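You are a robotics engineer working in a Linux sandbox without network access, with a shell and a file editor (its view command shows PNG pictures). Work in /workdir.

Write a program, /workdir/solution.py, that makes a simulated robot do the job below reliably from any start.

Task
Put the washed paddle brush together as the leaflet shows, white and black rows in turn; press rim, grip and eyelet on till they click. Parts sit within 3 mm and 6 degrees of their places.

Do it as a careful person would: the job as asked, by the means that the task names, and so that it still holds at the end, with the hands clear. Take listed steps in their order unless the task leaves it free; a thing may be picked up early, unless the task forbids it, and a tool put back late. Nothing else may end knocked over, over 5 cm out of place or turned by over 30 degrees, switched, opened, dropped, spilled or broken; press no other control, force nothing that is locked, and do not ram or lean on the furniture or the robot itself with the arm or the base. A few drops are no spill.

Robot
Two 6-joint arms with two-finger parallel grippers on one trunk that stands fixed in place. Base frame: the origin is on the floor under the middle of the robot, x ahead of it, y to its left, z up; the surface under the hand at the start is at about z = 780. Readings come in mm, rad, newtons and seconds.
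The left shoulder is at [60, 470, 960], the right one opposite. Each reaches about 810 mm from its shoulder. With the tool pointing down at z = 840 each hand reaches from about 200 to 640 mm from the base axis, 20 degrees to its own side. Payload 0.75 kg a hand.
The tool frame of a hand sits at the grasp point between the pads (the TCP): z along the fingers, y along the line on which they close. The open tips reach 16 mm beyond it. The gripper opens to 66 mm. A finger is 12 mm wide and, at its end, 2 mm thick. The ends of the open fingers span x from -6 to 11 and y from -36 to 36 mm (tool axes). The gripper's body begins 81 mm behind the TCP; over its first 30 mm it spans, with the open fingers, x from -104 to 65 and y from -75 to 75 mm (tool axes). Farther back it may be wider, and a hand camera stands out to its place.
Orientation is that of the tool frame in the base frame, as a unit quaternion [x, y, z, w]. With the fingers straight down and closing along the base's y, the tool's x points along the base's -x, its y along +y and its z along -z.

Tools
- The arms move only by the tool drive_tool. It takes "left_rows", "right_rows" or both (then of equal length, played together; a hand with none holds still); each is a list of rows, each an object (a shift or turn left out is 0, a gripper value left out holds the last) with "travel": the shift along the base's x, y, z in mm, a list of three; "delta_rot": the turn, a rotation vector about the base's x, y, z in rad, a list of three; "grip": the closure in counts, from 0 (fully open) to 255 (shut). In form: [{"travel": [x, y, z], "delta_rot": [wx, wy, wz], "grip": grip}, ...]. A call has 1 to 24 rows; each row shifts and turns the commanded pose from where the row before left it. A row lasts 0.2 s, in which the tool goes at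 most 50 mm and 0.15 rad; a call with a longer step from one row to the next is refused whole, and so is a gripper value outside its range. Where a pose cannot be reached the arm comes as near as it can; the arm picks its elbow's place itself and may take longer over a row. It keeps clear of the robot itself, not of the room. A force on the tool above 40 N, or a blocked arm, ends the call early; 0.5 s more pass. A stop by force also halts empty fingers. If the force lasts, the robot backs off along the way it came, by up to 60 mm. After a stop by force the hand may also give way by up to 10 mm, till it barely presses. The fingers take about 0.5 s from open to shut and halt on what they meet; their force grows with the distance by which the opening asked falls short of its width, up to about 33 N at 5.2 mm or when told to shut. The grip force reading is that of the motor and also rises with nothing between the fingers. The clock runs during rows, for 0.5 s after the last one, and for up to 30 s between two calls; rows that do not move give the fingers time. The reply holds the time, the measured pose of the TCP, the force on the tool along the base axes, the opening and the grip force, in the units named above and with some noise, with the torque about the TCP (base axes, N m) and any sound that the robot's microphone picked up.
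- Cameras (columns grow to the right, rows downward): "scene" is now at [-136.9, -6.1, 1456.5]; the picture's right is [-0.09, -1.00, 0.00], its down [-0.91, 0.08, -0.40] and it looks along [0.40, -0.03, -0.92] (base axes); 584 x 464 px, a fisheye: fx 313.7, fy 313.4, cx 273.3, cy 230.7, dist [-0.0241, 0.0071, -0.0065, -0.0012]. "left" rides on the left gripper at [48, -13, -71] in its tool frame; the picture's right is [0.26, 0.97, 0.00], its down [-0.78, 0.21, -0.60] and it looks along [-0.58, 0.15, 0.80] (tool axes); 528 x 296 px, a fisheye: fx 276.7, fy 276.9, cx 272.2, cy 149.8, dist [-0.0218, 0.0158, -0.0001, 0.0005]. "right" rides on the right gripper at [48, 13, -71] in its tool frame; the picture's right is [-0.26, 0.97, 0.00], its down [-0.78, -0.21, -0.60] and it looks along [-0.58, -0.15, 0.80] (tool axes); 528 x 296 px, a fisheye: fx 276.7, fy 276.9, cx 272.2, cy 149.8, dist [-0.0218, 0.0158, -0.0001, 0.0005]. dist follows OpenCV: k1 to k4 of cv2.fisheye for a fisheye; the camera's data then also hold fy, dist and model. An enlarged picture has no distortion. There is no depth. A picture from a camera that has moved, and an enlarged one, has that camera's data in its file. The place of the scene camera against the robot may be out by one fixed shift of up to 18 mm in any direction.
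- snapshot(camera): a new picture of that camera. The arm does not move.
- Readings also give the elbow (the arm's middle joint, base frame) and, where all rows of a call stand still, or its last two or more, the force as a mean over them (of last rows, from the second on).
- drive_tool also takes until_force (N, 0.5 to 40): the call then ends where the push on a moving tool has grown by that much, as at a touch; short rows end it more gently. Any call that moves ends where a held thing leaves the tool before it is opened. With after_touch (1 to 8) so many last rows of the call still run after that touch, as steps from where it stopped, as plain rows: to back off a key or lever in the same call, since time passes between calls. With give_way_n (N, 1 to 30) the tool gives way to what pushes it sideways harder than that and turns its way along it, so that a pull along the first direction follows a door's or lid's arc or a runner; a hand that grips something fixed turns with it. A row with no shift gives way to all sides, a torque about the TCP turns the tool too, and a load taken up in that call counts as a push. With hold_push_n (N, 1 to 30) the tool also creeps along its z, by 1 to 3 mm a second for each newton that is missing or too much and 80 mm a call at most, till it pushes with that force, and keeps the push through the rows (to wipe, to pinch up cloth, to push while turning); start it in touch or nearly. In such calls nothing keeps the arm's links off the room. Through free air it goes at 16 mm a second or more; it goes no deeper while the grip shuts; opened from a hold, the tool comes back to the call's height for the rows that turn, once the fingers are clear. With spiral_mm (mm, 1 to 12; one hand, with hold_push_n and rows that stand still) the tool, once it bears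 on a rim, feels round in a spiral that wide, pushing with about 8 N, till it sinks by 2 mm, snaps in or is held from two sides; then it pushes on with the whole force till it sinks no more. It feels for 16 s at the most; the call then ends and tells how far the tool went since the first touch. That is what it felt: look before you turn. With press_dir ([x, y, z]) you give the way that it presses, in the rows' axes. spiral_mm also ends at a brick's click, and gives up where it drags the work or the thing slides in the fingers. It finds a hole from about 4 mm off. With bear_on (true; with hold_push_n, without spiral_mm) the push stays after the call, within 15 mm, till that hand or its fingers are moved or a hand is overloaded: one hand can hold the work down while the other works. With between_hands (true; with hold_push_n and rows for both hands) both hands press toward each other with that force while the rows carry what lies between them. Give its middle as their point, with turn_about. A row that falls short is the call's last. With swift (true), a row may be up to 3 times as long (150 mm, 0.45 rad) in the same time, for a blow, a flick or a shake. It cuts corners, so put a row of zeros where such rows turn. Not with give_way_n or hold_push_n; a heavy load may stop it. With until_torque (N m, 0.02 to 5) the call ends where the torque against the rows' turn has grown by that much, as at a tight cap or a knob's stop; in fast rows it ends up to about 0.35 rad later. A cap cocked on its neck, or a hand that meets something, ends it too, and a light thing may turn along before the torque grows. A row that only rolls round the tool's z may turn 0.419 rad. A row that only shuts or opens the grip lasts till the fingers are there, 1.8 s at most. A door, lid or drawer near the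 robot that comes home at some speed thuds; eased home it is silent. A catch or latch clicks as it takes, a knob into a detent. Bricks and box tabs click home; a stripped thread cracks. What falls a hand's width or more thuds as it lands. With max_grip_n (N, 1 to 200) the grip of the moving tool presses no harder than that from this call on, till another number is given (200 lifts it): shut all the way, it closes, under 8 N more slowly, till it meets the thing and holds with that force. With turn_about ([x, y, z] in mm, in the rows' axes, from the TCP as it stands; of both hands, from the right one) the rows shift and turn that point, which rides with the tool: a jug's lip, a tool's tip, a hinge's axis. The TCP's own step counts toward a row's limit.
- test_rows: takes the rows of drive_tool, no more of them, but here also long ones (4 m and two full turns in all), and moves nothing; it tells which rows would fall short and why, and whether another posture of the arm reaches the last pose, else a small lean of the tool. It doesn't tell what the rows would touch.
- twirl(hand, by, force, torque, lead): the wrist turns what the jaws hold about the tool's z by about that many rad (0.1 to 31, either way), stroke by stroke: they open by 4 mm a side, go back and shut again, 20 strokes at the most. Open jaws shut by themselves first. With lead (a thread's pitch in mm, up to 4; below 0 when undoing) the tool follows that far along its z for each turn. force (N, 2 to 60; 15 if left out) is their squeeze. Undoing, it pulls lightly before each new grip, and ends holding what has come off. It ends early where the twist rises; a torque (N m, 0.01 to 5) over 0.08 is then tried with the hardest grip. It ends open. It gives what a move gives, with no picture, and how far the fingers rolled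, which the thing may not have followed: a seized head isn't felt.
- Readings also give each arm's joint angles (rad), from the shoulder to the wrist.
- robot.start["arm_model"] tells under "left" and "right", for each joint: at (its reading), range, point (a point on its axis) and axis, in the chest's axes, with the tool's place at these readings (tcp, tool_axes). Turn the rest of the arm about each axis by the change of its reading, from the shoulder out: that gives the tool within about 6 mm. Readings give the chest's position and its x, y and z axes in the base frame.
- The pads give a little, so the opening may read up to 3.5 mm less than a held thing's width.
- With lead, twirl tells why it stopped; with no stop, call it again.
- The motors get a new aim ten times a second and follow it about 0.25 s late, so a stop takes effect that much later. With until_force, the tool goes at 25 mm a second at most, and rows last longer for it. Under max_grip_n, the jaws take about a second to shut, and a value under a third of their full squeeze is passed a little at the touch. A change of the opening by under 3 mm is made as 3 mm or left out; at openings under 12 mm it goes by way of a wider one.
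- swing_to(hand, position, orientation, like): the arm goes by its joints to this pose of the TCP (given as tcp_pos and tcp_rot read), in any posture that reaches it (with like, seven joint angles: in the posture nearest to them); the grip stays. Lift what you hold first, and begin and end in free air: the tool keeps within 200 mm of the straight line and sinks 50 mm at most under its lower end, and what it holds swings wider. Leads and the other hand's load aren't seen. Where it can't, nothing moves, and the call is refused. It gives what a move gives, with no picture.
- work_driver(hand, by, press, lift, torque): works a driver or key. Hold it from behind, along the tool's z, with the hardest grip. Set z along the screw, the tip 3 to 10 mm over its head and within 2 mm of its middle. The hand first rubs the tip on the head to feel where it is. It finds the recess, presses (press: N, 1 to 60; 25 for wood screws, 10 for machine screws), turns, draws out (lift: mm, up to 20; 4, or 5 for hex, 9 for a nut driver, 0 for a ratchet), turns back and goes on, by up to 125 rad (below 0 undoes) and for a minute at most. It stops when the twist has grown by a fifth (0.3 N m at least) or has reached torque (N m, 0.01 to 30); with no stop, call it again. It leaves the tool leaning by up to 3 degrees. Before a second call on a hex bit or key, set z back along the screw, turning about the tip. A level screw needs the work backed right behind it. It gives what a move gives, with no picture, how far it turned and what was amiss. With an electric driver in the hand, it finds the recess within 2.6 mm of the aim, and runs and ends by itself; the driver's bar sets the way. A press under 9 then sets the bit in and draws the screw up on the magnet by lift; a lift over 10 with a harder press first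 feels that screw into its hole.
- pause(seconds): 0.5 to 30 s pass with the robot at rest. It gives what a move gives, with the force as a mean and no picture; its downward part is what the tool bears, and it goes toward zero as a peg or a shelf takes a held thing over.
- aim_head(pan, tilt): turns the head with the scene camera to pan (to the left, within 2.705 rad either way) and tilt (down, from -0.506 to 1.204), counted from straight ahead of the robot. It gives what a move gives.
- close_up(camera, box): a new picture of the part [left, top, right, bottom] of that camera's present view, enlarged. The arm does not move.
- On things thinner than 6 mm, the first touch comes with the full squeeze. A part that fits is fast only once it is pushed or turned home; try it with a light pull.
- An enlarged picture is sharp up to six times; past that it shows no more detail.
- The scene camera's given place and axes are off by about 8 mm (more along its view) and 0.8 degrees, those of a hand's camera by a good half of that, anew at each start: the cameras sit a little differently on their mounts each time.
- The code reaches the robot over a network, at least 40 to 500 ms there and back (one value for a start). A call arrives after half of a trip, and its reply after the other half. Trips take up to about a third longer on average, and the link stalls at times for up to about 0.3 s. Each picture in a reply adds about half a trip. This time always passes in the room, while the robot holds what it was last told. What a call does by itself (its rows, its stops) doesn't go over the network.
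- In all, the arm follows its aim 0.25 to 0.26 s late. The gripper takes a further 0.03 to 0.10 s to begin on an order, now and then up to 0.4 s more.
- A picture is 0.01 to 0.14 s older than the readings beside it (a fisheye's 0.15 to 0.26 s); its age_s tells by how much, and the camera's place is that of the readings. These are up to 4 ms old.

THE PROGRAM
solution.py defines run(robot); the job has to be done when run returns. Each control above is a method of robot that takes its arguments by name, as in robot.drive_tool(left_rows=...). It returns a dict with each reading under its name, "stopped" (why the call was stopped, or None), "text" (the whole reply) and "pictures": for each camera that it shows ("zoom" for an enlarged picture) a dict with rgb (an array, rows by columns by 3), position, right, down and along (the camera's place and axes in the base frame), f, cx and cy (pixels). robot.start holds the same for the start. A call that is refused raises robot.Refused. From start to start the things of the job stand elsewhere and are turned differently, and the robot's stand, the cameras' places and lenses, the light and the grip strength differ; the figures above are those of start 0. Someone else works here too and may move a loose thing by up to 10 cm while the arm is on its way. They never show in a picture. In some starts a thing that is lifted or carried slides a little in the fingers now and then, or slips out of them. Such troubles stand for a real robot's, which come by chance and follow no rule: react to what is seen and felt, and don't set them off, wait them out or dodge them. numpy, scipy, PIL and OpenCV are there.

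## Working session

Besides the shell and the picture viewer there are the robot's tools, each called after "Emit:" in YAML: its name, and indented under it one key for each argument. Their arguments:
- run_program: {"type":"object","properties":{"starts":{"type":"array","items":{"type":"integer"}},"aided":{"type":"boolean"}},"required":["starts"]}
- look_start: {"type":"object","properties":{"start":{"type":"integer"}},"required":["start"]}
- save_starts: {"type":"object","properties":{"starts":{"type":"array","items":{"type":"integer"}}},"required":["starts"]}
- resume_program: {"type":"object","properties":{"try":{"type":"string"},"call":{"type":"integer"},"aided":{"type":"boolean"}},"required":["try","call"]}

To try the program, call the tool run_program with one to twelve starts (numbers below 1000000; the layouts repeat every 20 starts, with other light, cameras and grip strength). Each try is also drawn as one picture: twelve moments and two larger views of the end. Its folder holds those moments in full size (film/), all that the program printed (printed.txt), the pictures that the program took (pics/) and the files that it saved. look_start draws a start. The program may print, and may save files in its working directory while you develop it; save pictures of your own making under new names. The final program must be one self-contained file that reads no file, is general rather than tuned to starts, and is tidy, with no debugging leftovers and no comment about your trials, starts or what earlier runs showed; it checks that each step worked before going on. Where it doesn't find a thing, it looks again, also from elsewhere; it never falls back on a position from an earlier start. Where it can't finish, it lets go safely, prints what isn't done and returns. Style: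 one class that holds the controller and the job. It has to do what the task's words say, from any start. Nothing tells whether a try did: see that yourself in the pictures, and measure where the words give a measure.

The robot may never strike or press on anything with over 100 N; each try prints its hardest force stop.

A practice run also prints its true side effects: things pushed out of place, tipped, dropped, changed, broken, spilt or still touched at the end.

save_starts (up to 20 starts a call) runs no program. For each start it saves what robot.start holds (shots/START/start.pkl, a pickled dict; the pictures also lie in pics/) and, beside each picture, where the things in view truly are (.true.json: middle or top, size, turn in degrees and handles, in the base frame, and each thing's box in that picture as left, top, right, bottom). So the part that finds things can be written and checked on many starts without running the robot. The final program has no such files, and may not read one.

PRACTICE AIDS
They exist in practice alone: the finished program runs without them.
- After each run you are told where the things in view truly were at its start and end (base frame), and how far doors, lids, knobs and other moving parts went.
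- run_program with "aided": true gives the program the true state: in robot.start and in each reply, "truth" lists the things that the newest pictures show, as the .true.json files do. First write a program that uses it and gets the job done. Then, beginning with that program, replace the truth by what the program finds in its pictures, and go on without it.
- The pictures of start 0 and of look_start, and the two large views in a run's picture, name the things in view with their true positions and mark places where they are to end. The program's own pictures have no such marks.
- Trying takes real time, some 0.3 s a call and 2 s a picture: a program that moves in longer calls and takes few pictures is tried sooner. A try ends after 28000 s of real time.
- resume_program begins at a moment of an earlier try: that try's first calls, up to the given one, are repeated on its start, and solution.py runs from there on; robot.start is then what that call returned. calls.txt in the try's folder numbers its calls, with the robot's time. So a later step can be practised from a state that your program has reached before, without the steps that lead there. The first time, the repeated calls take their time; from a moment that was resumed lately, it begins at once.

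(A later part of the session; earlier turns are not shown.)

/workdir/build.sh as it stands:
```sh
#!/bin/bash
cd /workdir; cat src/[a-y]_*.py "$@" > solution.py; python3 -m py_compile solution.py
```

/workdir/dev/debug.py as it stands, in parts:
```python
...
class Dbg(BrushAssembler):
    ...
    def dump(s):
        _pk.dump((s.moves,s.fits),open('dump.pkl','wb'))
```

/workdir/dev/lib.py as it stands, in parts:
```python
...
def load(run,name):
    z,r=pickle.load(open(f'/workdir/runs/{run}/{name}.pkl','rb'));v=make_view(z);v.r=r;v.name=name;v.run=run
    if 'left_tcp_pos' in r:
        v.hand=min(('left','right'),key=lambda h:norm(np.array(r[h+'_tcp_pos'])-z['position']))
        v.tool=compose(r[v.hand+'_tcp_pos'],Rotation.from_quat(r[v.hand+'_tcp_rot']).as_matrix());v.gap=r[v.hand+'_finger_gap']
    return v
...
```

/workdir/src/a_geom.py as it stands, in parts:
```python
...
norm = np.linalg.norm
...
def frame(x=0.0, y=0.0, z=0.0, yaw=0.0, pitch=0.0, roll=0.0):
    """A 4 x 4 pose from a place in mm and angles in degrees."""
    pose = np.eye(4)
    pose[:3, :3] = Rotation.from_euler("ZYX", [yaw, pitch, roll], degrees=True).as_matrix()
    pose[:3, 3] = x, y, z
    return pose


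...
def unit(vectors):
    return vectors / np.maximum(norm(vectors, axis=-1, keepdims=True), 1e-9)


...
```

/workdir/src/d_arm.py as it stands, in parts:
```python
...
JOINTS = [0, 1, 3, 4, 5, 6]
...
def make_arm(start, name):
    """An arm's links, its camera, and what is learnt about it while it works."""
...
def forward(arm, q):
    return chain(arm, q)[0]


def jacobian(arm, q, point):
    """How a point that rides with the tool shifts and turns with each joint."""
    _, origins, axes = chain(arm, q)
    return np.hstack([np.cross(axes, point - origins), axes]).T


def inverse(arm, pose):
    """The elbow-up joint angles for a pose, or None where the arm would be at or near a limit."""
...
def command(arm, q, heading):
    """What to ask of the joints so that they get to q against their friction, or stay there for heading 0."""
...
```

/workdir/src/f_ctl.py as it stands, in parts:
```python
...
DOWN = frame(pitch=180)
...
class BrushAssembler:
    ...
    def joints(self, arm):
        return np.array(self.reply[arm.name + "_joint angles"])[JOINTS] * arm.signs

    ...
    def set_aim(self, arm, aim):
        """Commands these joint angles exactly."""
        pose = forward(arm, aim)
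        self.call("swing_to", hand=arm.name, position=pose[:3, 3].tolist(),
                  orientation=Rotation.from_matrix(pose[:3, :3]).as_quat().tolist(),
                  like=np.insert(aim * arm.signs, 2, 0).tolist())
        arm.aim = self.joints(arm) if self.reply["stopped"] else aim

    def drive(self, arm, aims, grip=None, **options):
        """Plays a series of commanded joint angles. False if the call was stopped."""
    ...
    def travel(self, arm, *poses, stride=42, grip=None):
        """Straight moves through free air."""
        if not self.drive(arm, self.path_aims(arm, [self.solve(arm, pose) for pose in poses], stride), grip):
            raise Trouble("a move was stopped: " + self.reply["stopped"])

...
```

```bash
cd /workdir && cat runs/012_start3/log.txt | tr -s ' ' | cut -c1-130 | head -120
```

```text
4 cal True [ 42.72 -10.53 -71.28]
4 cal True [ 41.18 8.93 -75.09]
4 PICK cushion
9 fit 1 r cushion m 0.84 sh 0.85 sp 10.0 [-7.7 -4.57 -2.35 0. 0.84 -1.18]
9 bias [-0.17 -0.12 -0.15 -0.49 -0.5 0.96]
11 fit 2 r cushion m 0.12 sh 0.80 sp 2.0 [ 1.33 0.68 -0.62 -0.05 -0.01 -0.26]
13 settle 0 [ 0.65 0.23 0.56 -0.22 0.15 -0.03] lead [ 0. 1. -3. 0. 4. -0.]
13 fit 3 r cushion m 0.08 sh 0.79 sp 0.6 [ 0.15 -0.09 -0.03 0. 0.01 -0.01]
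15 closed 0.0 21.7 [-0.17 -1. -1.8 ]
16 lift10 [-0.74 -0.51 9.11]
18 fit 4 r cushion m 0.09 sh 0.29 sp 1.5 [-0.32 1.11 0.05 -0.27 -0.05 -0.03]
18 inhand [ 0.22 0.48 0.61 -0.19 0.21 -0.07] gap 0.0
18 INSERT cushion
20 fit 5 r body m 0.70 sh 0.23 sp 10.0 [ 2.72 1.04 -0.73 0.58 -0.56 -0.48]
20 bias [-0.13 -0.13 -0.18 -1.24 -0.62 1.4 ]
23 fit 6 r body m 0.70 sh 0.20 sp 2.0 [ 0.41 0.24 0.02 0.05 -0.17 -0.21]
24 fit 7 r body m 0.71 sh 0.18 sp 2.0 [ 0.06 -0.02 0.51 -0.04 0.54 0.26]
24 fit 8 r cushion m 0.17 sh 0.31 sp 0.6 [ 0.36 0.02 0.01 -0. 0.01 0.01]
24 inhand [ 0.58 0.5 0.62 -0.19 0.22 -0.06] gap 0.0
30 settle 4 [-0.28 -0.44 -2.98 -0.09 0.65 0.18] lead [ 1. -0. -6. 0. 6. 2.]
30 fit 9 r body m 0.59 sh 0.19 sp 0.6 [ 0.33 -0.36 -0.64 0.03 -0.06 0.08]
30 fit 10 r cushion m 0.13 sh 0.29 sp 0.6 [ 0.51 -0.08 0.09 0. -0. 0.05]
30 inhand [ 1.09 0.42 0.72 -0.19 0.22 -0.01] gap 0.0
45 settle 12 [ 0.88 -0.13 -2.62 -0.22 0.41 -0.07] lead [ 1. 1. -6. -0. 3. -1.]
45 hover [ 0.67 0.54 5.13 -0.46 -0.55 0.07] [1.2, 2.4, -0.5]
47 sunk [-0.11 0.67 -1.69 -0.59 -0.61 -0.03] [0.9, 0.9, 3.6]
47 fit 11 r body m 0.66 sh 0.17 sp 0.6 [-0.13 0.61 0.61 -0.03 0.11 -0.09]
47 fit 12 r cushion m 0.12 sh 0.29 sp 0.6 [-0.2 -0.02 -0.03 -0. -0. -0.01]
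47 inhand [ 0.89 0.4 0.69 -0.19 0.22 -0.02] gap 0.0
47 seen [-0.44 1.26 -2.33 -0.62 -0.5 0.05] [0.9, 0.9, 3.6]
54 open 48.8 [0.18 0.79 0.99]
56 lift14 [-0.23 -1.19 12.99]
57 fit 13 r cushion m 0.20 sh 0.77 sp 2.0 [-1.16 4.62 0.12 -0.08 0.03 0.04]
57 fit 14 r body m 0.45 sh 0.24 sp 2.0 [ -4.97 -12.07 6.96 -0.3 0.15 -0.01]
57 seat [ 3.82 16.7 -2.75 0.22 -0.11 0.04]
62 ! drive_tool None ['the right upper arm leant on something, up to 5 N']
62 PICK body
66 ! drive_tool None ['the right upper arm leant on something, up to 7 N']
66 fit 15 l body m 0.04 sh 0.52 sp 10.0 [ 2.26 0.47 -2.55 0.05 -0.72 -0.12]
66 bias [-0.01 0.31 0.24 -0.28 -0.46 0.04]
68 ! drive_tool None ['the right upper arm leant on something, up to 7 N', 'heard: thud']
68 fit 16 l body m 0.06 sh 0.50 sp 2.0 [ 0.57 -1.72 -0.32 0.03 -0.18 0.54]
71 settle 1 [ 0.89 0.04 0.03 -0.29 -0.19 0.26] lead [-0. -0. 1. 1. -0. -2.]
71 fit 17 l body m 0.04 sh 0.50 sp 0.6 [-0.06 -0.27 0.08 0.01 0.06 0.2 ]
72 closed 0.0 23.5 [ 0.09 0.3 -1. ]
74 lift10 [-0.74 0.95 9.49]
75 fit 18 l body m 0.07 sh 0.15 sp 1.5 [-0.06 0.01 -0. -0. 0.04 0.03]
75 inhand [-0.35 0.93 0.41 0.27 -0.15 0.49] gap 0.0
75 PUT body
82 put [ 2.43 -2.2 -4.25 -0.28 0.06 -0.12] [0.8, 1.2, 3.9]
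85 open 49.8 [-0.3 4.29 1.81]
86 lift14 [-0.82 -0.56 13.49]
88 fit 19 l body m 0.11 sh 0.52 sp 2.0 [-1.17 0.42 1.71 -0. 0.83 -0.1 ]
94 ORBIT cush 0 25
94 fit 20 l body m 0.07 sh 0.18 sp 4.0 [ 1.15 1.39 0.79 0.01 -0.03 -0.07]
94 fit 21 l cushion m 0.07 sh 0.84 sp 4.0 [ 1.37 4.24 2.41 -0.05 -0.1 0.12]
98 ORBIT cush 1 0
98 fit 22 l body m 0.09 sh 0.51 sp 4.0 [ 1.97 3.87 -0.21 -0.04 -0.18 -1.57]
98 fit 23 l cushion m 0.04 sh 0.76 sp 4.0 [ 2.25 1.78 0.96 -0.06 0.03 0.08]
101 ORBIT cush 2 -15
101 fit 24 l body m 0.19 sh 0.52 sp 4.0 [ 2.72 1.39 -2.03 0.09 -0.46 -0.44]
101 fit 25 l cushion m 0.06 sh 0.71 sp 4.0 [-0.71 -2.6 -2.79 -0.17 0.06 0.04]
105 ORBIT cush 3 25
105 fit 26 l body m 0.05 sh 0.38 sp 4.0 [ 1.21 -4.9 0.16 0.04 -0.12 0.57]
105 fit 27 l cushion m 0.05 sh 0.76 sp 4.0 [ 1.15 -2.24 0.92 0.05 0.09 0.24]
108 ORBIT cush 4 0
108 fit 28 l body m 0.14 sh 0.50 sp 4.0 [ 0.15 -2.29 -1.07 0.05 -1.01 1.15]
108 fit 29 l cushion m 0.04 sh 0.77 sp 4.0 [ 1.12 -9.25 -1. 0.14 -0.14 0.21]
112 ORBIT cush 5 -15
112 fit 30 l body m 0.03 sh 0.38 sp 4.0 [-1.04 -3.78 1.75 0.08 0.35 0.63]
112 fit 31 l cushion m 0.03 sh 0.83 sp 4.0 [ 0.75 1.87 -1.18 -0.09 0.03 0.09]
115 ORBIT cush 6 25
115 fit 32 l body m 0.11 sh 0.16 sp 4.0 [-0.13 -2.32 0.49 0.01 0.01 0.14]
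115 fit 33 l cushion m 0.09 sh 0.65 sp 4.0 [-3.69 1.84 0.43 -0.13 -0.03 0.41]
126 ORBIT cush 7 25
126 fit 34 l body m 0.11 sh 0.59 sp 4.0 [ 1.18 -1.49 -2.99 -0.08 -1.45 -0.84]
126 fit 35 l cushion m 0.11 sh 0.68 sp 4.0 [ 6.65 -5.27 3.1 -0.04 0.04 0.27]
130 ORBIT cush 8 -15
130 fit 36 l body m 0.11 sh 0.18 sp 4.0 [ 5.79 3.53 7.45 -0.26 -1.19 -0.42]
130 fit 37 l cushion m 0.09 sh 0.88 sp 4.0 [ 3.38 3.21 5.75 -0. -0.92 -0.49]
130 PICK row0
134 fit 38 l rack m 0.85 sh 0.83 sp 10.0 [ 4.37 -1.94 1.21 1.45 -2.95 1.7 ]
134 bias [-0.63 0.45 -0.39 -1. 1.85 -3.68]
137 fit 39 l rack m 0.88 sh 0.75 sp 2.0 [-0.34 0.8 0.17 0.09 0.15 0.31]
139 settle 0 [ 0.14 0.07 -0.2 0.09 0.04 0.34] lead [-1. 1. -2. 0. 3. 2.]
139 fit 40 l rack m 0.60 sh 0.74 sp 0.6 [ 0.41 -0.46 0.13 0.01 0.19 -0.05]
139 fit 41 l row0 m 0.66 sh 0.60 sp 1.0 [0.48 1.15 0.05 0.15 0.6 0.18]
139 in slot [0.48 1.15 0.05 0.15 0.6 0.18]
141 closed 1.0 31.1 [-0.27 -0.29 -0.32]
143 lift10 [-1.39 -0.01 8.75]
144 fit 42 l row0 m 0.76 sh 0.45 sp 1.5 [ 0.66 -1.01 0.86 -0.31 -0.99 -0.35]
144 inhand [ 0.89 -0.16 1.1 0.13 -0.36 0.12] gap 1.0
144 INSERT row0
154 fit 43 l cushion m 0.07 sh 0.69 sp 10.0 [14.54 1.13 8.26 -0.01 -0.54 -0.66]
154 bias [-0.97 1.23 -0.01 -1.29 0.2 -4.17]
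157 fit 44 l cushion m 0.10 sh 0.69 sp 2.0 [ 4.58 0.56 2.64 -0.02 -0.15 0.11]
158 fit 45 l cushion m 0.09 sh 0.61 sp 2.0 [ 2.56 -2.34 2.07 0.08 -0.21 -0.11]
158 fit 46 l row0 m 0.67 sh 0.45 sp 0.6 [ 0.01 0.1 -0.06 0.09 0.02 -0.01]
158 inhand [ 0.9 -0.06 1.04 0.21 -0.33 0.11] gap 1.0
172 settle 11 [-0.06 0.05 -3.57 -0.36 0.86 0.25] lead [-4. 3. -8. 1. 8. -3.]
172 fit 47 l cushion m 0.10 sh 0.61 sp 0.6 [ 0.13 0.04 0.08 -0.02 -0.01 0.02]
172 fit 48 l row0 m 0.66 sh 0.45 sp 0.6 [-0.02 0.01 -0.08 0.07 0.01 -0.02]
172 inhand [ 0.87 -0.05 0.96 0.28 -0.32 0.09] gap 1.0
188 settle 12 [ 1.71 0.02 -2.07 0.14 1.48 0.07] lead [-4. 2. -8. -3. 8. 0.]
188 hover [-0.24 -1.39 8.06 1.27 -1.1 -0.07] [0.5, -0.4, 1.5]
190 sunk [-3.84 -2.64 -5.01 1.3 -0.84 0.08] [0.4, -0.3, 2.3]
190 fit 49 l cushion m 0.13 sh 0.66 sp 0.6 [ 0.06 0.06 0.01 0. -0.01 -0. ]
190 fit 50 l row0 m 0.66 sh 0.45 sp 0.6 [-0.05 0.06 -0.1 0.07 0.05 -0.01]
190 inhand [ 0.83 0.01 0.87 0.35 -0.27 0.08] gap 1.0
190 seen [-3.95 -2.52 -5.11 1.38 -0.8 0.07] [0.4, -0.3, 2.3]
192 open 10.2 [-1.73 0.58 -2.35]
194 lift14 [-2.16 0.21 13.94]
196 fit 51 l cushion m 0.11 sh 0.74 sp 2.0 [ 2.13 -2.78 0.66 0.02 -0.01 -0.13]
196 fit 52 l row0 m 0.42 sh 0.45 sp 2.0 [-1.4 -0.67 0.24 0.04 -0.11 -0.69]
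196 PICK row1
199 fit 53 l rack m 0.83 sh 0.37 sp 10.0 [-2.74 11.67 -3.2 1.1 -1.74 0.06]
199 bias [-0.34 1.08 -0.3 -3.2 1.22 -1.52]
201 fit 54 l rack m 0.76 sh 0.36 sp 2.0 [-0.47 -0.79 0.21 0.23 0.29 -0.04]
218 settle 12 [ 3.87 -1.45 0.31 0.2 0.27 0.18] lead [ 0. 7. -8. -7. 8. 8.]
218 fit 55 l rack m 0.63 sh 0.32 sp 0.6 [-1.01 -1.13 0.02 0.01 -0.1 0.14]
```

```bash
cd /workdir && cat > dev/mv.py <<'E'
import sys
from lib import *
run=sys.argv[1];moves,fits=pickle.load(open(f'/workdir/runs/{run}/dump.pkl','rb'))
st=pickle.load(open('/workdir/shots/%d/start.pkl'%(int(run.split('start')[1])%20),'rb'));A=[make_arm(st,h) for h in('left','right')]
t0,t1=float(sys.argv[2]),float(sys.argv[3]);prev=None
f=lambda x,k='%.0f':' '.join(k%v for v in x+0.)
for i,(c,who,arms,r) in enumerate(moves[:-1]):
    nxt=moves[i+1][2]
    k=[j for j in(0,1) if arms[j][0] is not None and np.any(arms[j][0]!=nxt[j][0])]
    if k and t0<=r['time_s']<=t1:
        k=k[0];a=A[k];q,q0=(np.array(x[a.name+'_joint angles'])[JOINTS]*a.signs for x in(r,moves[i-1][3]));p=np.array(r[a.name+'_tcp_pos']);pp=np.array(moves[i-1][3][a.name+'_tcp_pos']);u=unit((p-a.shoulder)*[1,1,0]);B=np.array([u,[-u[1],u[0],0],[0,0,1]])
        print('%.1f'%r['time_s'],who[:6],'r%d'%norm((p-a.shoulder)[:2]),'cmd',f((nxt[k][0]-command(a,q0,0))*1e3),'| dq',f((q-q0)*1e3),'| off',f((nxt[k][0]-command(a,q,0))*1e3),'| mv',f(B@(p-pp),'%.1f'))
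E
python3 dev/mv.py 012_start3 24 45.5;python3 dev/mv.py 012_start3 172 188
```

```text
24.5 come_t r561 cmd 0 42 4 -1 -25 -6 | dq -6 24 9 5 -30 -12 | off 6 18 -5 -6 5 6 | mv -0.3 1.4 -14.0
26.1 come_t r561 cmd 0 19 0 -2 -11 9 | dq 2 -2 9 -2 -14 7 | off -2 21 -9 -0 3 2 | mv -0.1 -0.3 -1.5
27.3 come_t r561 cmd 0 17 0 0 -8 7 | dq 0 4 1 -2 -2 5 | off 0 13 -1 2 -6 2 | mv -0.3 0.7 -2.0
28.5 come_t r563 cmd 0 11 0 2 -9 -0 | dq 0 -6 2 9 -12 -10 | off 0 17 -2 -7 3 10 | mv 1.9 -1.7 2.1
29.7 come_t r563 cmd 0 15 0 -10 0 13 | dq 0 -1 0 -7 -3 7 | off 0 16 0 -3 3 6 | mv 0.6 0.8 0.7
31.2 come_t r561 cmd 0 0 0 0 7 9 | dq 0 1 0 2 14 3 | off 0 -1 0 -2 -7 6 | mv -2.4 0.0 -1.3
32.5 come_t r561 cmd 0 15 0 0 -7 3 | dq 0 0 0 -2 -2 7 | off 0 15 0 2 -5 -4 | mv 0.4 0.1 0.3
33.7 come_t r562 cmd 0 15 0 0 -6 -5 | dq 0 4 0 4 -9 -10 | off 0 11 0 -4 3 5 | mv 1.2 -1.0 -1.5
35.1 come_t r563 cmd 0 10 0 -9 5 6 | dq 0 -2 -2 -6 2 5 | off 0 12 2 -3 3 1 | mv 0.4 1.0 1.1
36.4 come_t r562 cmd 0 11 0 0 6 0 | dq 0 -3 0 4 7 2 | off 0 14 0 -4 -1 -2 | mv -1.2 -0.2 1.6
37.6 come_t r561 cmd 0 0 0 0 -3 -5 | dq 0 1 2 2 2 -11 | off 0 -1 -2 -2 -5 6 | mv -1.0 -0.3 -1.2
38.8 come_t r560 cmd 0 0 0 -7 -8 10 | dq 0 0 5 1 -6 2 | off 0 -0 -5 -8 -2 8 | mv -0.4 -0.5 -1.2
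40.0 come_t r562 cmd 0 10 0 -13 -8 11 | dq 0 -10 4 -5 -7 11 | off 0 20 -4 -8 -1 0 | mv 1.8 0.7 5.1
41.3 come_t r562 cmd 0 22 0 -8 -5 -1 | dq 0 2 0 -2 -5 -4 | off 0 20 0 -6 -0 3 | mv 0.2 0.0 -1.3
42.5 come_t r562 cmd 0 20 0 0 0 0 | dq 0 3 2 2 -3 -2 | off 0 17 -2 -2 3 2 | mv -0.1 0.0 -2.0
43.7 come_t r561 cmd 0 0 0 0 1 0 | dq 0 0 0 5 1 -3 | off 0 0 0 -5 -0 3 | mv -0.9 -0.7 -0.5
45.0 come_t r561 cmd 0 0 0 -12 -3 8 | dq 0 0 0 -12 2 9 | off 0 0 0 -0 -5 -1 | mv -0.0 1.6 -0.2
172.2 come_t r480 cmd 0 13 0 -12 0 0 | dq 2 -5 2 -13 -1 1 | off -2 18 -2 1 1 -1 | mv 0.4 0.9 2.0
173.7 come_t r479 cmd 0 0 0 0 0 5 | dq 2 0 5 0 -6 4 | off -2 -0 -5 0 6 1 | mv -1.0 -0.5 -0.9
174.9 come_t r478 cmd 0 16 0 -4 0 5 | dq 3 -2 9 9 -8 -7 | off -3 18 -9 -13 8 12 | mv -1.4 -2.6 -1.5
176.3 come_t r477 cmd 0 13 0 -27 -6 24 | dq 2 -5 10 -19 -13 21 | off -2 18 -10 -8 7 3 | mv -0.7 1.5 0.1
177.5 come_t r476 cmd 0 14 0 -14 -8 8 | dq 2 -11 12 -9 -12 8 | off -2 25 -12 -5 4 0 | mv -1.6 -0.2 1.2
178.7 come_t r477 cmd 0 38 -41 -19 45 12 | dq 2 21 -31 -14 39 6 | off -2 17 -10 -5 6 6 | mv 1.6 1.2 -2.5
179.9 come_t r479 cmd 0 13 0 -3 -7 8 | dq 3 -2 9 -1 -21 8 | off -3 15 -9 -2 14 -0 | mv 1.4 -2.0 -0.8
181.2 come_t r480 cmd -15 9 0 32 0 -35 | dq -16 -5 5 38 -9 -41 | off 1 14 -5 -6 9 6 | mv 1.0 3.7 2.1
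182.4 come_t r477 cmd 0 12 0 3 6 -1 | dq 0 -2 7 14 2 -6 | off 0 14 -7 -11 4 5 | mv -3.0 -1.8 -1.8
183.6 come_t r478 cmd 0 8 0 -11 -8 0 | dq 2 -10 7 -11 -16 4 | off -2 18 -7 -0 8 -4 | mv 1.5 0.2 4.3
185.2 come_t r476 cmd 0 18 0 -7 -4 6 | dq 2 5 9 0 -9 2 | off -2 13 -9 -7 5 4 | mv -2.1 -0.0 -4.6
186.5 come_t r478 cmd 0 25 -42 -16 55 16 | dq 0 11 -33 -7 49 12 | off 0 15 -9 -9 6 4 | mv 1.6 0.1 2.1
187.7 come_t r478 cmd 0 11 0 0 -6 0 | dq 2 -7 8 -1 -17 -4 | off -2 18 -8 1 11 4 | mv 0.5 -1.0 0.8
```

```bash
cd /workdir && cat > dev/exp2.py <<'E'

def run(robot):
    b=Dbg(robot);L,R=b.arms;rec=[]
    def note(tag):
        rec.append((tag,b.reply['time_s'],R.aim.copy(),b.joints(R),np.array(b.reply['right_tcp_pos']),np.array(b.reply['right_tcp_rot']),np.array(b.reply['right_ft_force']),np.array(b.reply['right_moment'])))
    b.set_aim(L,inverse(L,frame(280,450,1000)@DOWN))
    r=500;rng=np.random.default_rng(1)
    T=frame(60+r*.8,-470+r*.6,840,37)@DOWN
    b.set_aim(R,inverse(R,frame(z=60)@T));b.travel(R,T);q0=b.joints(R);base=command(R,q0,0);b.set_aim(R,base)
    for k in range(10):b.set_aim(R,base);note('same swing')
    for k in range(10):b.drive(R,[base]);note('same rows')
    for k in range(12):b.set_aim(R,base+[0,rng.uniform(-.008,.008),0,0,0,0]);note('j2 jiggle swing')
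    for k in range(12):b.drive(R,[base+[0,rng.uniform(-.008,.008),0,0,0,0]]);note('j2 jiggle rows')
    for name,A,d in(('j5 25',[0,0,0,0,25,0],[0,0,0,0,1,0]),('j5 45',[0,0,0,0,45,0],[0,0,0,0,1,0]),('j5 -25',[0,0,0,0,-25,0],[0,0,0,0,1,0]),('j45 25',[0,0,0,25,25,0],[0,0,0,1,1,0])):
        A=np.array(A)*1e-3
        for mode in('swing','rows','slow','wiggle'):
            for k in range(12):
                g=base+np.array(d)*rng.uniform(-.006,.006,6)
                if mode=='swing':b.set_aim(R,g-A);b.set_aim(R,g)
                elif mode=='rows':b.drive(R,[g-A,g-A,g])
                elif mode=='slow':b.drive(R,[g-A,g-A,g-A*.6,g-A*.3,g-A*.1,g])
                else:b.drive(R,[g+A*x for x in(-1,.8,-.65,.5,-.4,.3,-.2,0)])
                note(name+' '+mode)
    _pk.dump(rec,open('rec.pkl','wb'))
E
./build.sh dev/debug.py dev/exp2.py
cat > dev/an5.py <<'E'
from lib import *
import itertools
rec=pickle.load(open('runs/%s/rec.pkl'%sys.argv[1],'rb'))
f=lambda x,k='%.0f':' '.join(k%v for v in np.array(x)+0.)
u=np.array([.8,.6,0]);B=np.array([u,[-u[1],u[0],0],[0,0,1]])
st=pickle.load(open('/workdir/shots/3/start.pkl','rb'));a=make_arm(st,'right')
for tag,g in itertools.groupby(rec,lambda r:r[0]):
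    g=list(g);cen=lambda r:r[2]*[1,0,1,1,1,1]+g[0][3]*[0,1,0,0,0,0];E=np.array([B@(r[4]-forward(a,cen(r))[:3,3]) for r in g]);D=np.array([r[2]-r[3] for r in g])*1e3
    E[:,0]-=E[:,2]*.3
    print('%-16s'%tag,'sd rad,tan,z',f(E.std(0),'%.2f'),'| step sd',f(np.diff(E,axis=0).std(0)/1.41,'%.2f'),'| off',f(D.mean(0)),'| sd',f(D.std(0),'%.1f'))
E
```

```text
(no output)
```

Emit:
run_program:
  starts: [3]
  aided: true

```text
start 3: the program ran to its end; ended at 378 s after 288 calls; force stops 0; side effects: none; picture: runs/013_start3/film.png
truly, at the start (base frame, mm): paddle brush body middle [405.0, 46.0, 785.0], turned -103.0 degrees; pin row middle [335.0, 377.0, 803.0], turned -91.0 degrees; bristle row middle [332.0, 269.0, 802.0], turned -91.0 degrees; pin row middle [334.0, 350.0, 803.0], turned -91.0 degrees; bristle row middle [331.0, 242.0, 802.0], turned -91.0 degrees; pin row middle [333.0, 323.0, 803.0], turned -91.0 degrees; bristle row middle [331.0, 215.0, 802.0], turned -91.0 degrees; pin row middle [333.0, 296.0, 803.0], turned -91.0 degrees; slotted cushion middle [307.0, -20.0, 785.0], turned 73.0 degrees; brush rim middle [368.0, -185.0, 793.0], turned -90.0 degrees; handle grip middle [228.0, -252.0, 786.0], turned -34.0 degrees; hanging eyelet middle [283.0, -113.0, 796.0], turned -145.0 degrees; drying rack middle [333.0, 296.0, 788.0], turned -91.0 degrees; hairbrush middle [574.0, 340.0, 796.0], turned 1.0 degrees; hair clump middle [646.0, 342.0, 814.0]; hairbrush middle [563.0, 486.0, 796.0], turned 9.0 degrees
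truly, at the end (base frame, mm): paddle brush body middle [405.0, 46.0, 785.0], turned -103.0 degrees; pin row middle [335.0, 377.0, 803.0], turned -91.0 degrees; bristle row middle [332.0, 269.0, 802.0], turned -91.0 degrees; pin row middle [334.0, 350.0, 803.0], turned -91.0 degrees; bristle row middle [331.0, 242.0, 802.0], turned -91.0 degrees; pin row middle [333.0, 323.0, 803.0], turned -91.0 degrees; bristle row middle [331.0, 215.0, 802.0], turned -91.0 degrees; pin row middle [333.0, 296.0, 803.0], turned -91.0 degrees; slotted cushion middle [307.0, -20.0, 785.0], turned 73.0 degrees; brush rim middle [368.0, -185.0, 793.0], turned -90.0 degrees; handle grip middle [228.0, -252.0, 786.0], turned -34.0 degrees; hanging eyelet middle [283.0, -113.0, 796.0], turned -145.0 degrees; brush parts board middle [380.0, -185.0, 787.0], turned -90.0 degrees; brush leaflet middle [641.0, 13.0, 913.0], turned -86.0 degrees; drying rack middle [333.0, 296.0, 788.0], turned -91.0 degrees; hairbrush middle [563.0, 486.0, 796.0], turned 9.0 degrees
```

```bash
cd /workdir && python3 dev/an5.py 013_start3
```

```text
same swing       sd rad,tan,z 0.16 0.03 0.05 | step sd 0.02 0.04 0.02 | off 0 -20 -7 2 0 0 | sd 0.0 0.9 0.9 0.8 0.0 0.0
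same rows        sd rad,tan,z 0.05 0.04 0.09 | step sd 0.01 0.02 0.03 | off -2 -19 -9 2 1 0 | sd 0.6 0.0 0.6 0.0 1.0 0.0
j2 jiggle swing  sd rad,tan,z 0.56 0.25 0.28 | step sd 0.58 0.25 0.13 | off -2 -18 -8 1 -2 2 | sd 0.0 4.7 1.0 1.5 2.9 0.6
j2 jiggle rows   sd rad,tan,z 0.36 0.21 0.19 | step sd 0.33 0.17 0.06 | off -2 -19 -6 1 -2 -2 | sd 0.0 4.0 0.0 1.9 1.7 3.2
j5 25 swing      sd rad,tan,z 0.65 0.13 0.12 | step sd 0.63 0.09 0.12 | off -1 -18 -6 -2 5 2 | sd 0.9 0.0 0.9 0.0 3.6 2.1
j5 25 rows       sd rad,tan,z 0.71 0.29 0.14 | step sd 0.84 0.33 0.11 | off 0 -18 -8 -0 4 0 | sd 0.0 0.6 0.0 1.4 3.9 2.0
j5 25 slow       sd rad,tan,z 0.97 0.18 0.08 | step sd 0.92 0.19 0.10 | off 0 -16 -7 -0 3 1 | sd 0.0 0.9 0.7 1.4 5.0 2.0
j5 25 wiggle     sd rad,tan,z 0.40 0.13 0.34 | step sd 0.40 0.16 0.13 | off 0 -16 -9 1 0 -1 | sd 0.0 0.0 1.1 1.3 2.3 2.1
j5 45 swing      sd rad,tan,z 0.62 0.32 0.14 | step sd 0.72 0.37 0.12 | off 0 -16 -7 -0 3 1 | sd 0.0 0.0 0.7 2.0 3.0 2.6
j5 45 rows       sd rad,tan,z 0.48 0.32 0.25 | step sd 0.53 0.33 0.17 | off 0 -16 -8 0 5 -1 | sd 0.0 0.0 0.9 1.8 2.8 1.8
j5 45 slow       sd rad,tan,z 0.62 0.16 0.29 | step sd 0.51 0.08 0.23 | off 0 -15 -11 -1 9 2 | sd 0.0 0.9 1.3 1.3 2.8 2.3
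j5 45 wiggle     sd rad,tan,z 0.53 0.27 0.27 | step sd 0.47 0.21 0.13 | off 0 -14 -12 -0 4 1 | sd 0.0 0.0 1.0 1.8 2.4 2.8
j5 -25 swing     sd rad,tan,z 0.45 0.27 0.07 | step sd 0.42 0.19 0.10 | off 0 -14 -9 0 -6 1 | sd 0.0 0.7 1.0 1.4 2.1 2.1
j5 -25 rows      sd rad,tan,z 0.58 0.21 0.41 | step sd 0.57 0.23 0.23 | off 0 -16 -7 -0 -7 1 | sd 0.0 0.0 1.7 1.4 3.2 1.2
j5 -25 slow      sd rad,tan,z 0.44 0.08 0.15 | step sd 0.44 0.07 0.05 | off 0 -16 -7 0 -5 1 | sd 0.0 0.0 1.4 0.0 3.1 1.4
j5 -25 wiggle    sd rad,tan,z 0.40 0.29 0.42 | step sd 0.50 0.30 0.17 | off 0 -17 -4 0 -3 -1 | sd 0.0 1.0 1.3 2.0 1.9 2.8
j45 25 swing     sd rad,tan,z 0.83 0.39 0.11 | step sd 0.98 0.32 0.10 | off 0 -17 -7 3 5 -0 | sd 0.0 0.9 0.9 2.0 4.7 1.5
j45 25 rows      sd rad,tan,z 0.80 0.40 0.25 | step sd 0.74 0.45 0.22 | off 0 -17 -5 2 1 -1 | sd 0.0 0.9 1.5 2.2 5.0 1.4
j45 25 slow      sd rad,tan,z 0.71 0.55 0.09 | step sd 0.77 0.58 0.09 | off 0 -17 -6 3 2 -1 | sd 0.0 0.9 0.9 2.7 4.0 2.6
j45 25 wiggle    sd rad,tan,z 0.57 0.47 0.14 | step sd 0.51 0.32 0.06 | off 1 -16 -6 3 -1 1 | sd 0.9 0.0 1.0 1.0 2.6 2.2
```

```bash
cd /workdir && cat > dev/an6.py <<'E'
from lib import *
rec=pickle.load(open('runs/013_start3/rec.pkl','rb'))
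f=lambda x,k='%.0f':' '.join(k%v for v in np.array(x)+0.)
u=np.array([.8,.6,0]);B=np.array([u,[-u[1],u[0],0],[0,0,1]])
st=pickle.load(open('/workdir/shots/3/start.pkl','rb'));a=make_arm(st,'right')
for i in list(range(6,10))+list(range(16,44)):
    r=rec[i];J=jacobian(a,r[3],r[4]);J[:3]/=1000;tau=J.T@np.r_[r[6],r[7]]
    print(r[0][-5:],'c2',f([(r[2][1]-rec[0][2][1])*1e3],'%.1f'),'q',f((r[3]-rec[0][3])*1e3),'| pos',f(B@(r[4]-rec[0][4]),'%.1f'),'| tau',f(tau,'%.2f'))
E
python3 dev/an6.py
```

```text
swing c2 0.0 q 0 0 2 -2 0 0 | pos -0.4 0.0 0.0 | tau -0.28 -0.57 -0.90 -0.08 -0.41 0.00
swing c2 0.0 q 0 -2 2 -2 0 0 | pos -0.4 0.0 0.1 | tau -0.48 0.06 -0.62 -0.12 -0.49 0.01
swing c2 0.0 q 0 -2 2 -2 0 0 | pos -0.4 -0.1 0.1 | tau 0.31 0.30 -0.50 0.12 -0.46 0.00
swing c2 0.0 q 0 -2 2 -2 0 0 | pos -0.5 0.0 0.1 | tau 0.05 -0.18 -0.89 0.05 -0.58 0.01
 rows c2 0.0 q 2 -2 4 -2 -2 0 | pos -0.6 -0.1 0.3 | tau 0.22 -0.06 -0.21 0.06 -0.12 -0.02
 rows c2 0.0 q 2 -2 4 -2 -2 0 | pos -0.6 -0.1 0.3 | tau -0.12 0.05 -0.27 -0.03 -0.24 -0.03
 rows c2 0.0 q 2 -2 4 -2 -2 0 | pos -0.6 -0.1 0.3 | tau -0.11 0.15 -0.40 -0.04 -0.35 0.01
 rows c2 0.0 q 2 -2 4 -2 -2 0 | pos -0.6 -0.1 0.4 | tau 0.30 0.08 -0.18 0.13 -0.14 -0.01
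swing c2 0.2 q 2 -2 4 -2 -2 0 | pos -0.6 -0.1 0.4 | tau -0.56 -0.07 -0.33 -0.20 -0.21 0.01
swing c2 7.2 q 2 -3 4 2 0 -2 | pos -0.8 -0.5 0.3 | tau -0.26 -0.24 0.47 -0.10 0.40 0.01
swing c2 -5.7 q 2 -2 2 0 7 -2 | pos -1.5 -0.2 0.9 | tau -0.03 0.31 0.67 0.04 0.29 0.01
swing c2 7.2 q 2 -3 2 0 1 -2 | pos -0.3 -0.2 1.0 | tau 0.12 -0.27 -0.10 0.07 0.13 0.02
swing c2 -3.0 q 2 -2 2 -2 3 -2 | pos -0.7 0.0 1.0 | tau 0.13 0.04 0.19 0.10 0.10 0.03
swing c2 -1.2 q 2 -3 2 -2 3 -2 | pos -0.7 0.0 1.1 | tau -0.32 0.17 -0.50 -0.08 -0.38 -0.00
swing c2 5.2 q 2 -3 2 2 -2 -2 | pos 0.2 -0.7 1.0 | tau 0.01 -0.26 -0.78 -0.06 -0.42 -0.02
swing c2 -1.5 q 2 -3 2 0 5 -2 | pos -1.1 -0.0 1.1 | tau 0.37 0.97 1.15 0.18 0.38 0.00
swing c2 0.8 q 2 -3 2 -2 5 -2 | pos -1.1 -0.0 1.2 | tau 0.13 0.71 0.60 0.08 0.13 -0.03
swing c2 -7.6 q 2 -3 0 -2 5 -2 | pos -1.1 -0.0 1.2 | tau 0.21 0.53 -0.10 0.10 -0.25 0.03
swing c2 4.1 q 2 -3 2 -2 0 -2 | pos 0.1 0.2 1.1 | tau 0.09 -0.20 -0.06 0.06 0.06 -0.01
swing c2 0.6 q 2 -3 2 -2 0 -2 | pos 0.1 0.2 1.1 | tau -0.20 -0.07 -0.07 -0.05 -0.07 0.02
 rows c2 -2.7 q 2 -3 0 -2 5 -2 | pos -1.1 0.2 1.3 | tau -0.05 0.62 1.23 0.01 0.61 -0.01
 rows c2 4.6 q 2 -3 0 -2 1 -2 | pos -0.2 0.1 1.2 | tau -0.34 -0.89 -0.77 -0.06 -0.10 0.06
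 rows c2 -3.1 q 2 -3 0 -2 5 -2 | pos -0.9 0.0 1.4 | tau -0.01 1.01 1.47 -0.03 0.65 -0.01
 rows c2 -0.7 q 2 -3 0 -2 5 -2 | pos -0.7 0.0 1.5 | tau 0.12 0.39 0.84 0.05 0.44 -0.01
 rows c2 -5.9 q 2 -3 0 -2 1 7 | pos 0.2 0.1 1.6 | tau -0.11 0.01 -0.74 -0.01 -0.49 0.03
 rows c2 -1.6 q 2 -3 0 2 1 3 | pos -0.0 -0.4 1.6 | tau 0.02 0.25 0.09 -0.05 -0.10 -0.02
 rows c2 -4.7 q 2 -3 0 2 1 3 | pos -0.0 -0.2 1.7 | tau -0.13 0.01 -0.60 -0.03 -0.47 -0.00
 rows c2 -3.8 q 2 -3 0 2 1 3 | pos -0.0 -0.2 1.7 | tau -0.30 0.43 -0.33 -0.07 -0.48 0.01
 rows c2 4.0 q 2 -3 0 -2 1 5 | pos -0.0 0.1 1.7 | tau 0.19 -0.18 -0.48 0.07 -0.30 -0.01
 rows c2 -3.5 q 2 -3 0 -3 1 5 | pos -0.0 0.3 1.7 | tau 0.14 0.39 -0.06 0.09 -0.28 0.01
 rows c2 -0.2 q 2 -3 0 -3 1 5 | pos -0.0 0.3 1.8 | tau 0.02 -0.24 -0.26 0.06 -0.04 0.04
 rows c2 7.7 q 2 -3 0 0 3 3 | pos -0.2 -0.2 1.8 | tau 0.05 0.16 0.83 -0.02 0.50 -0.01
```

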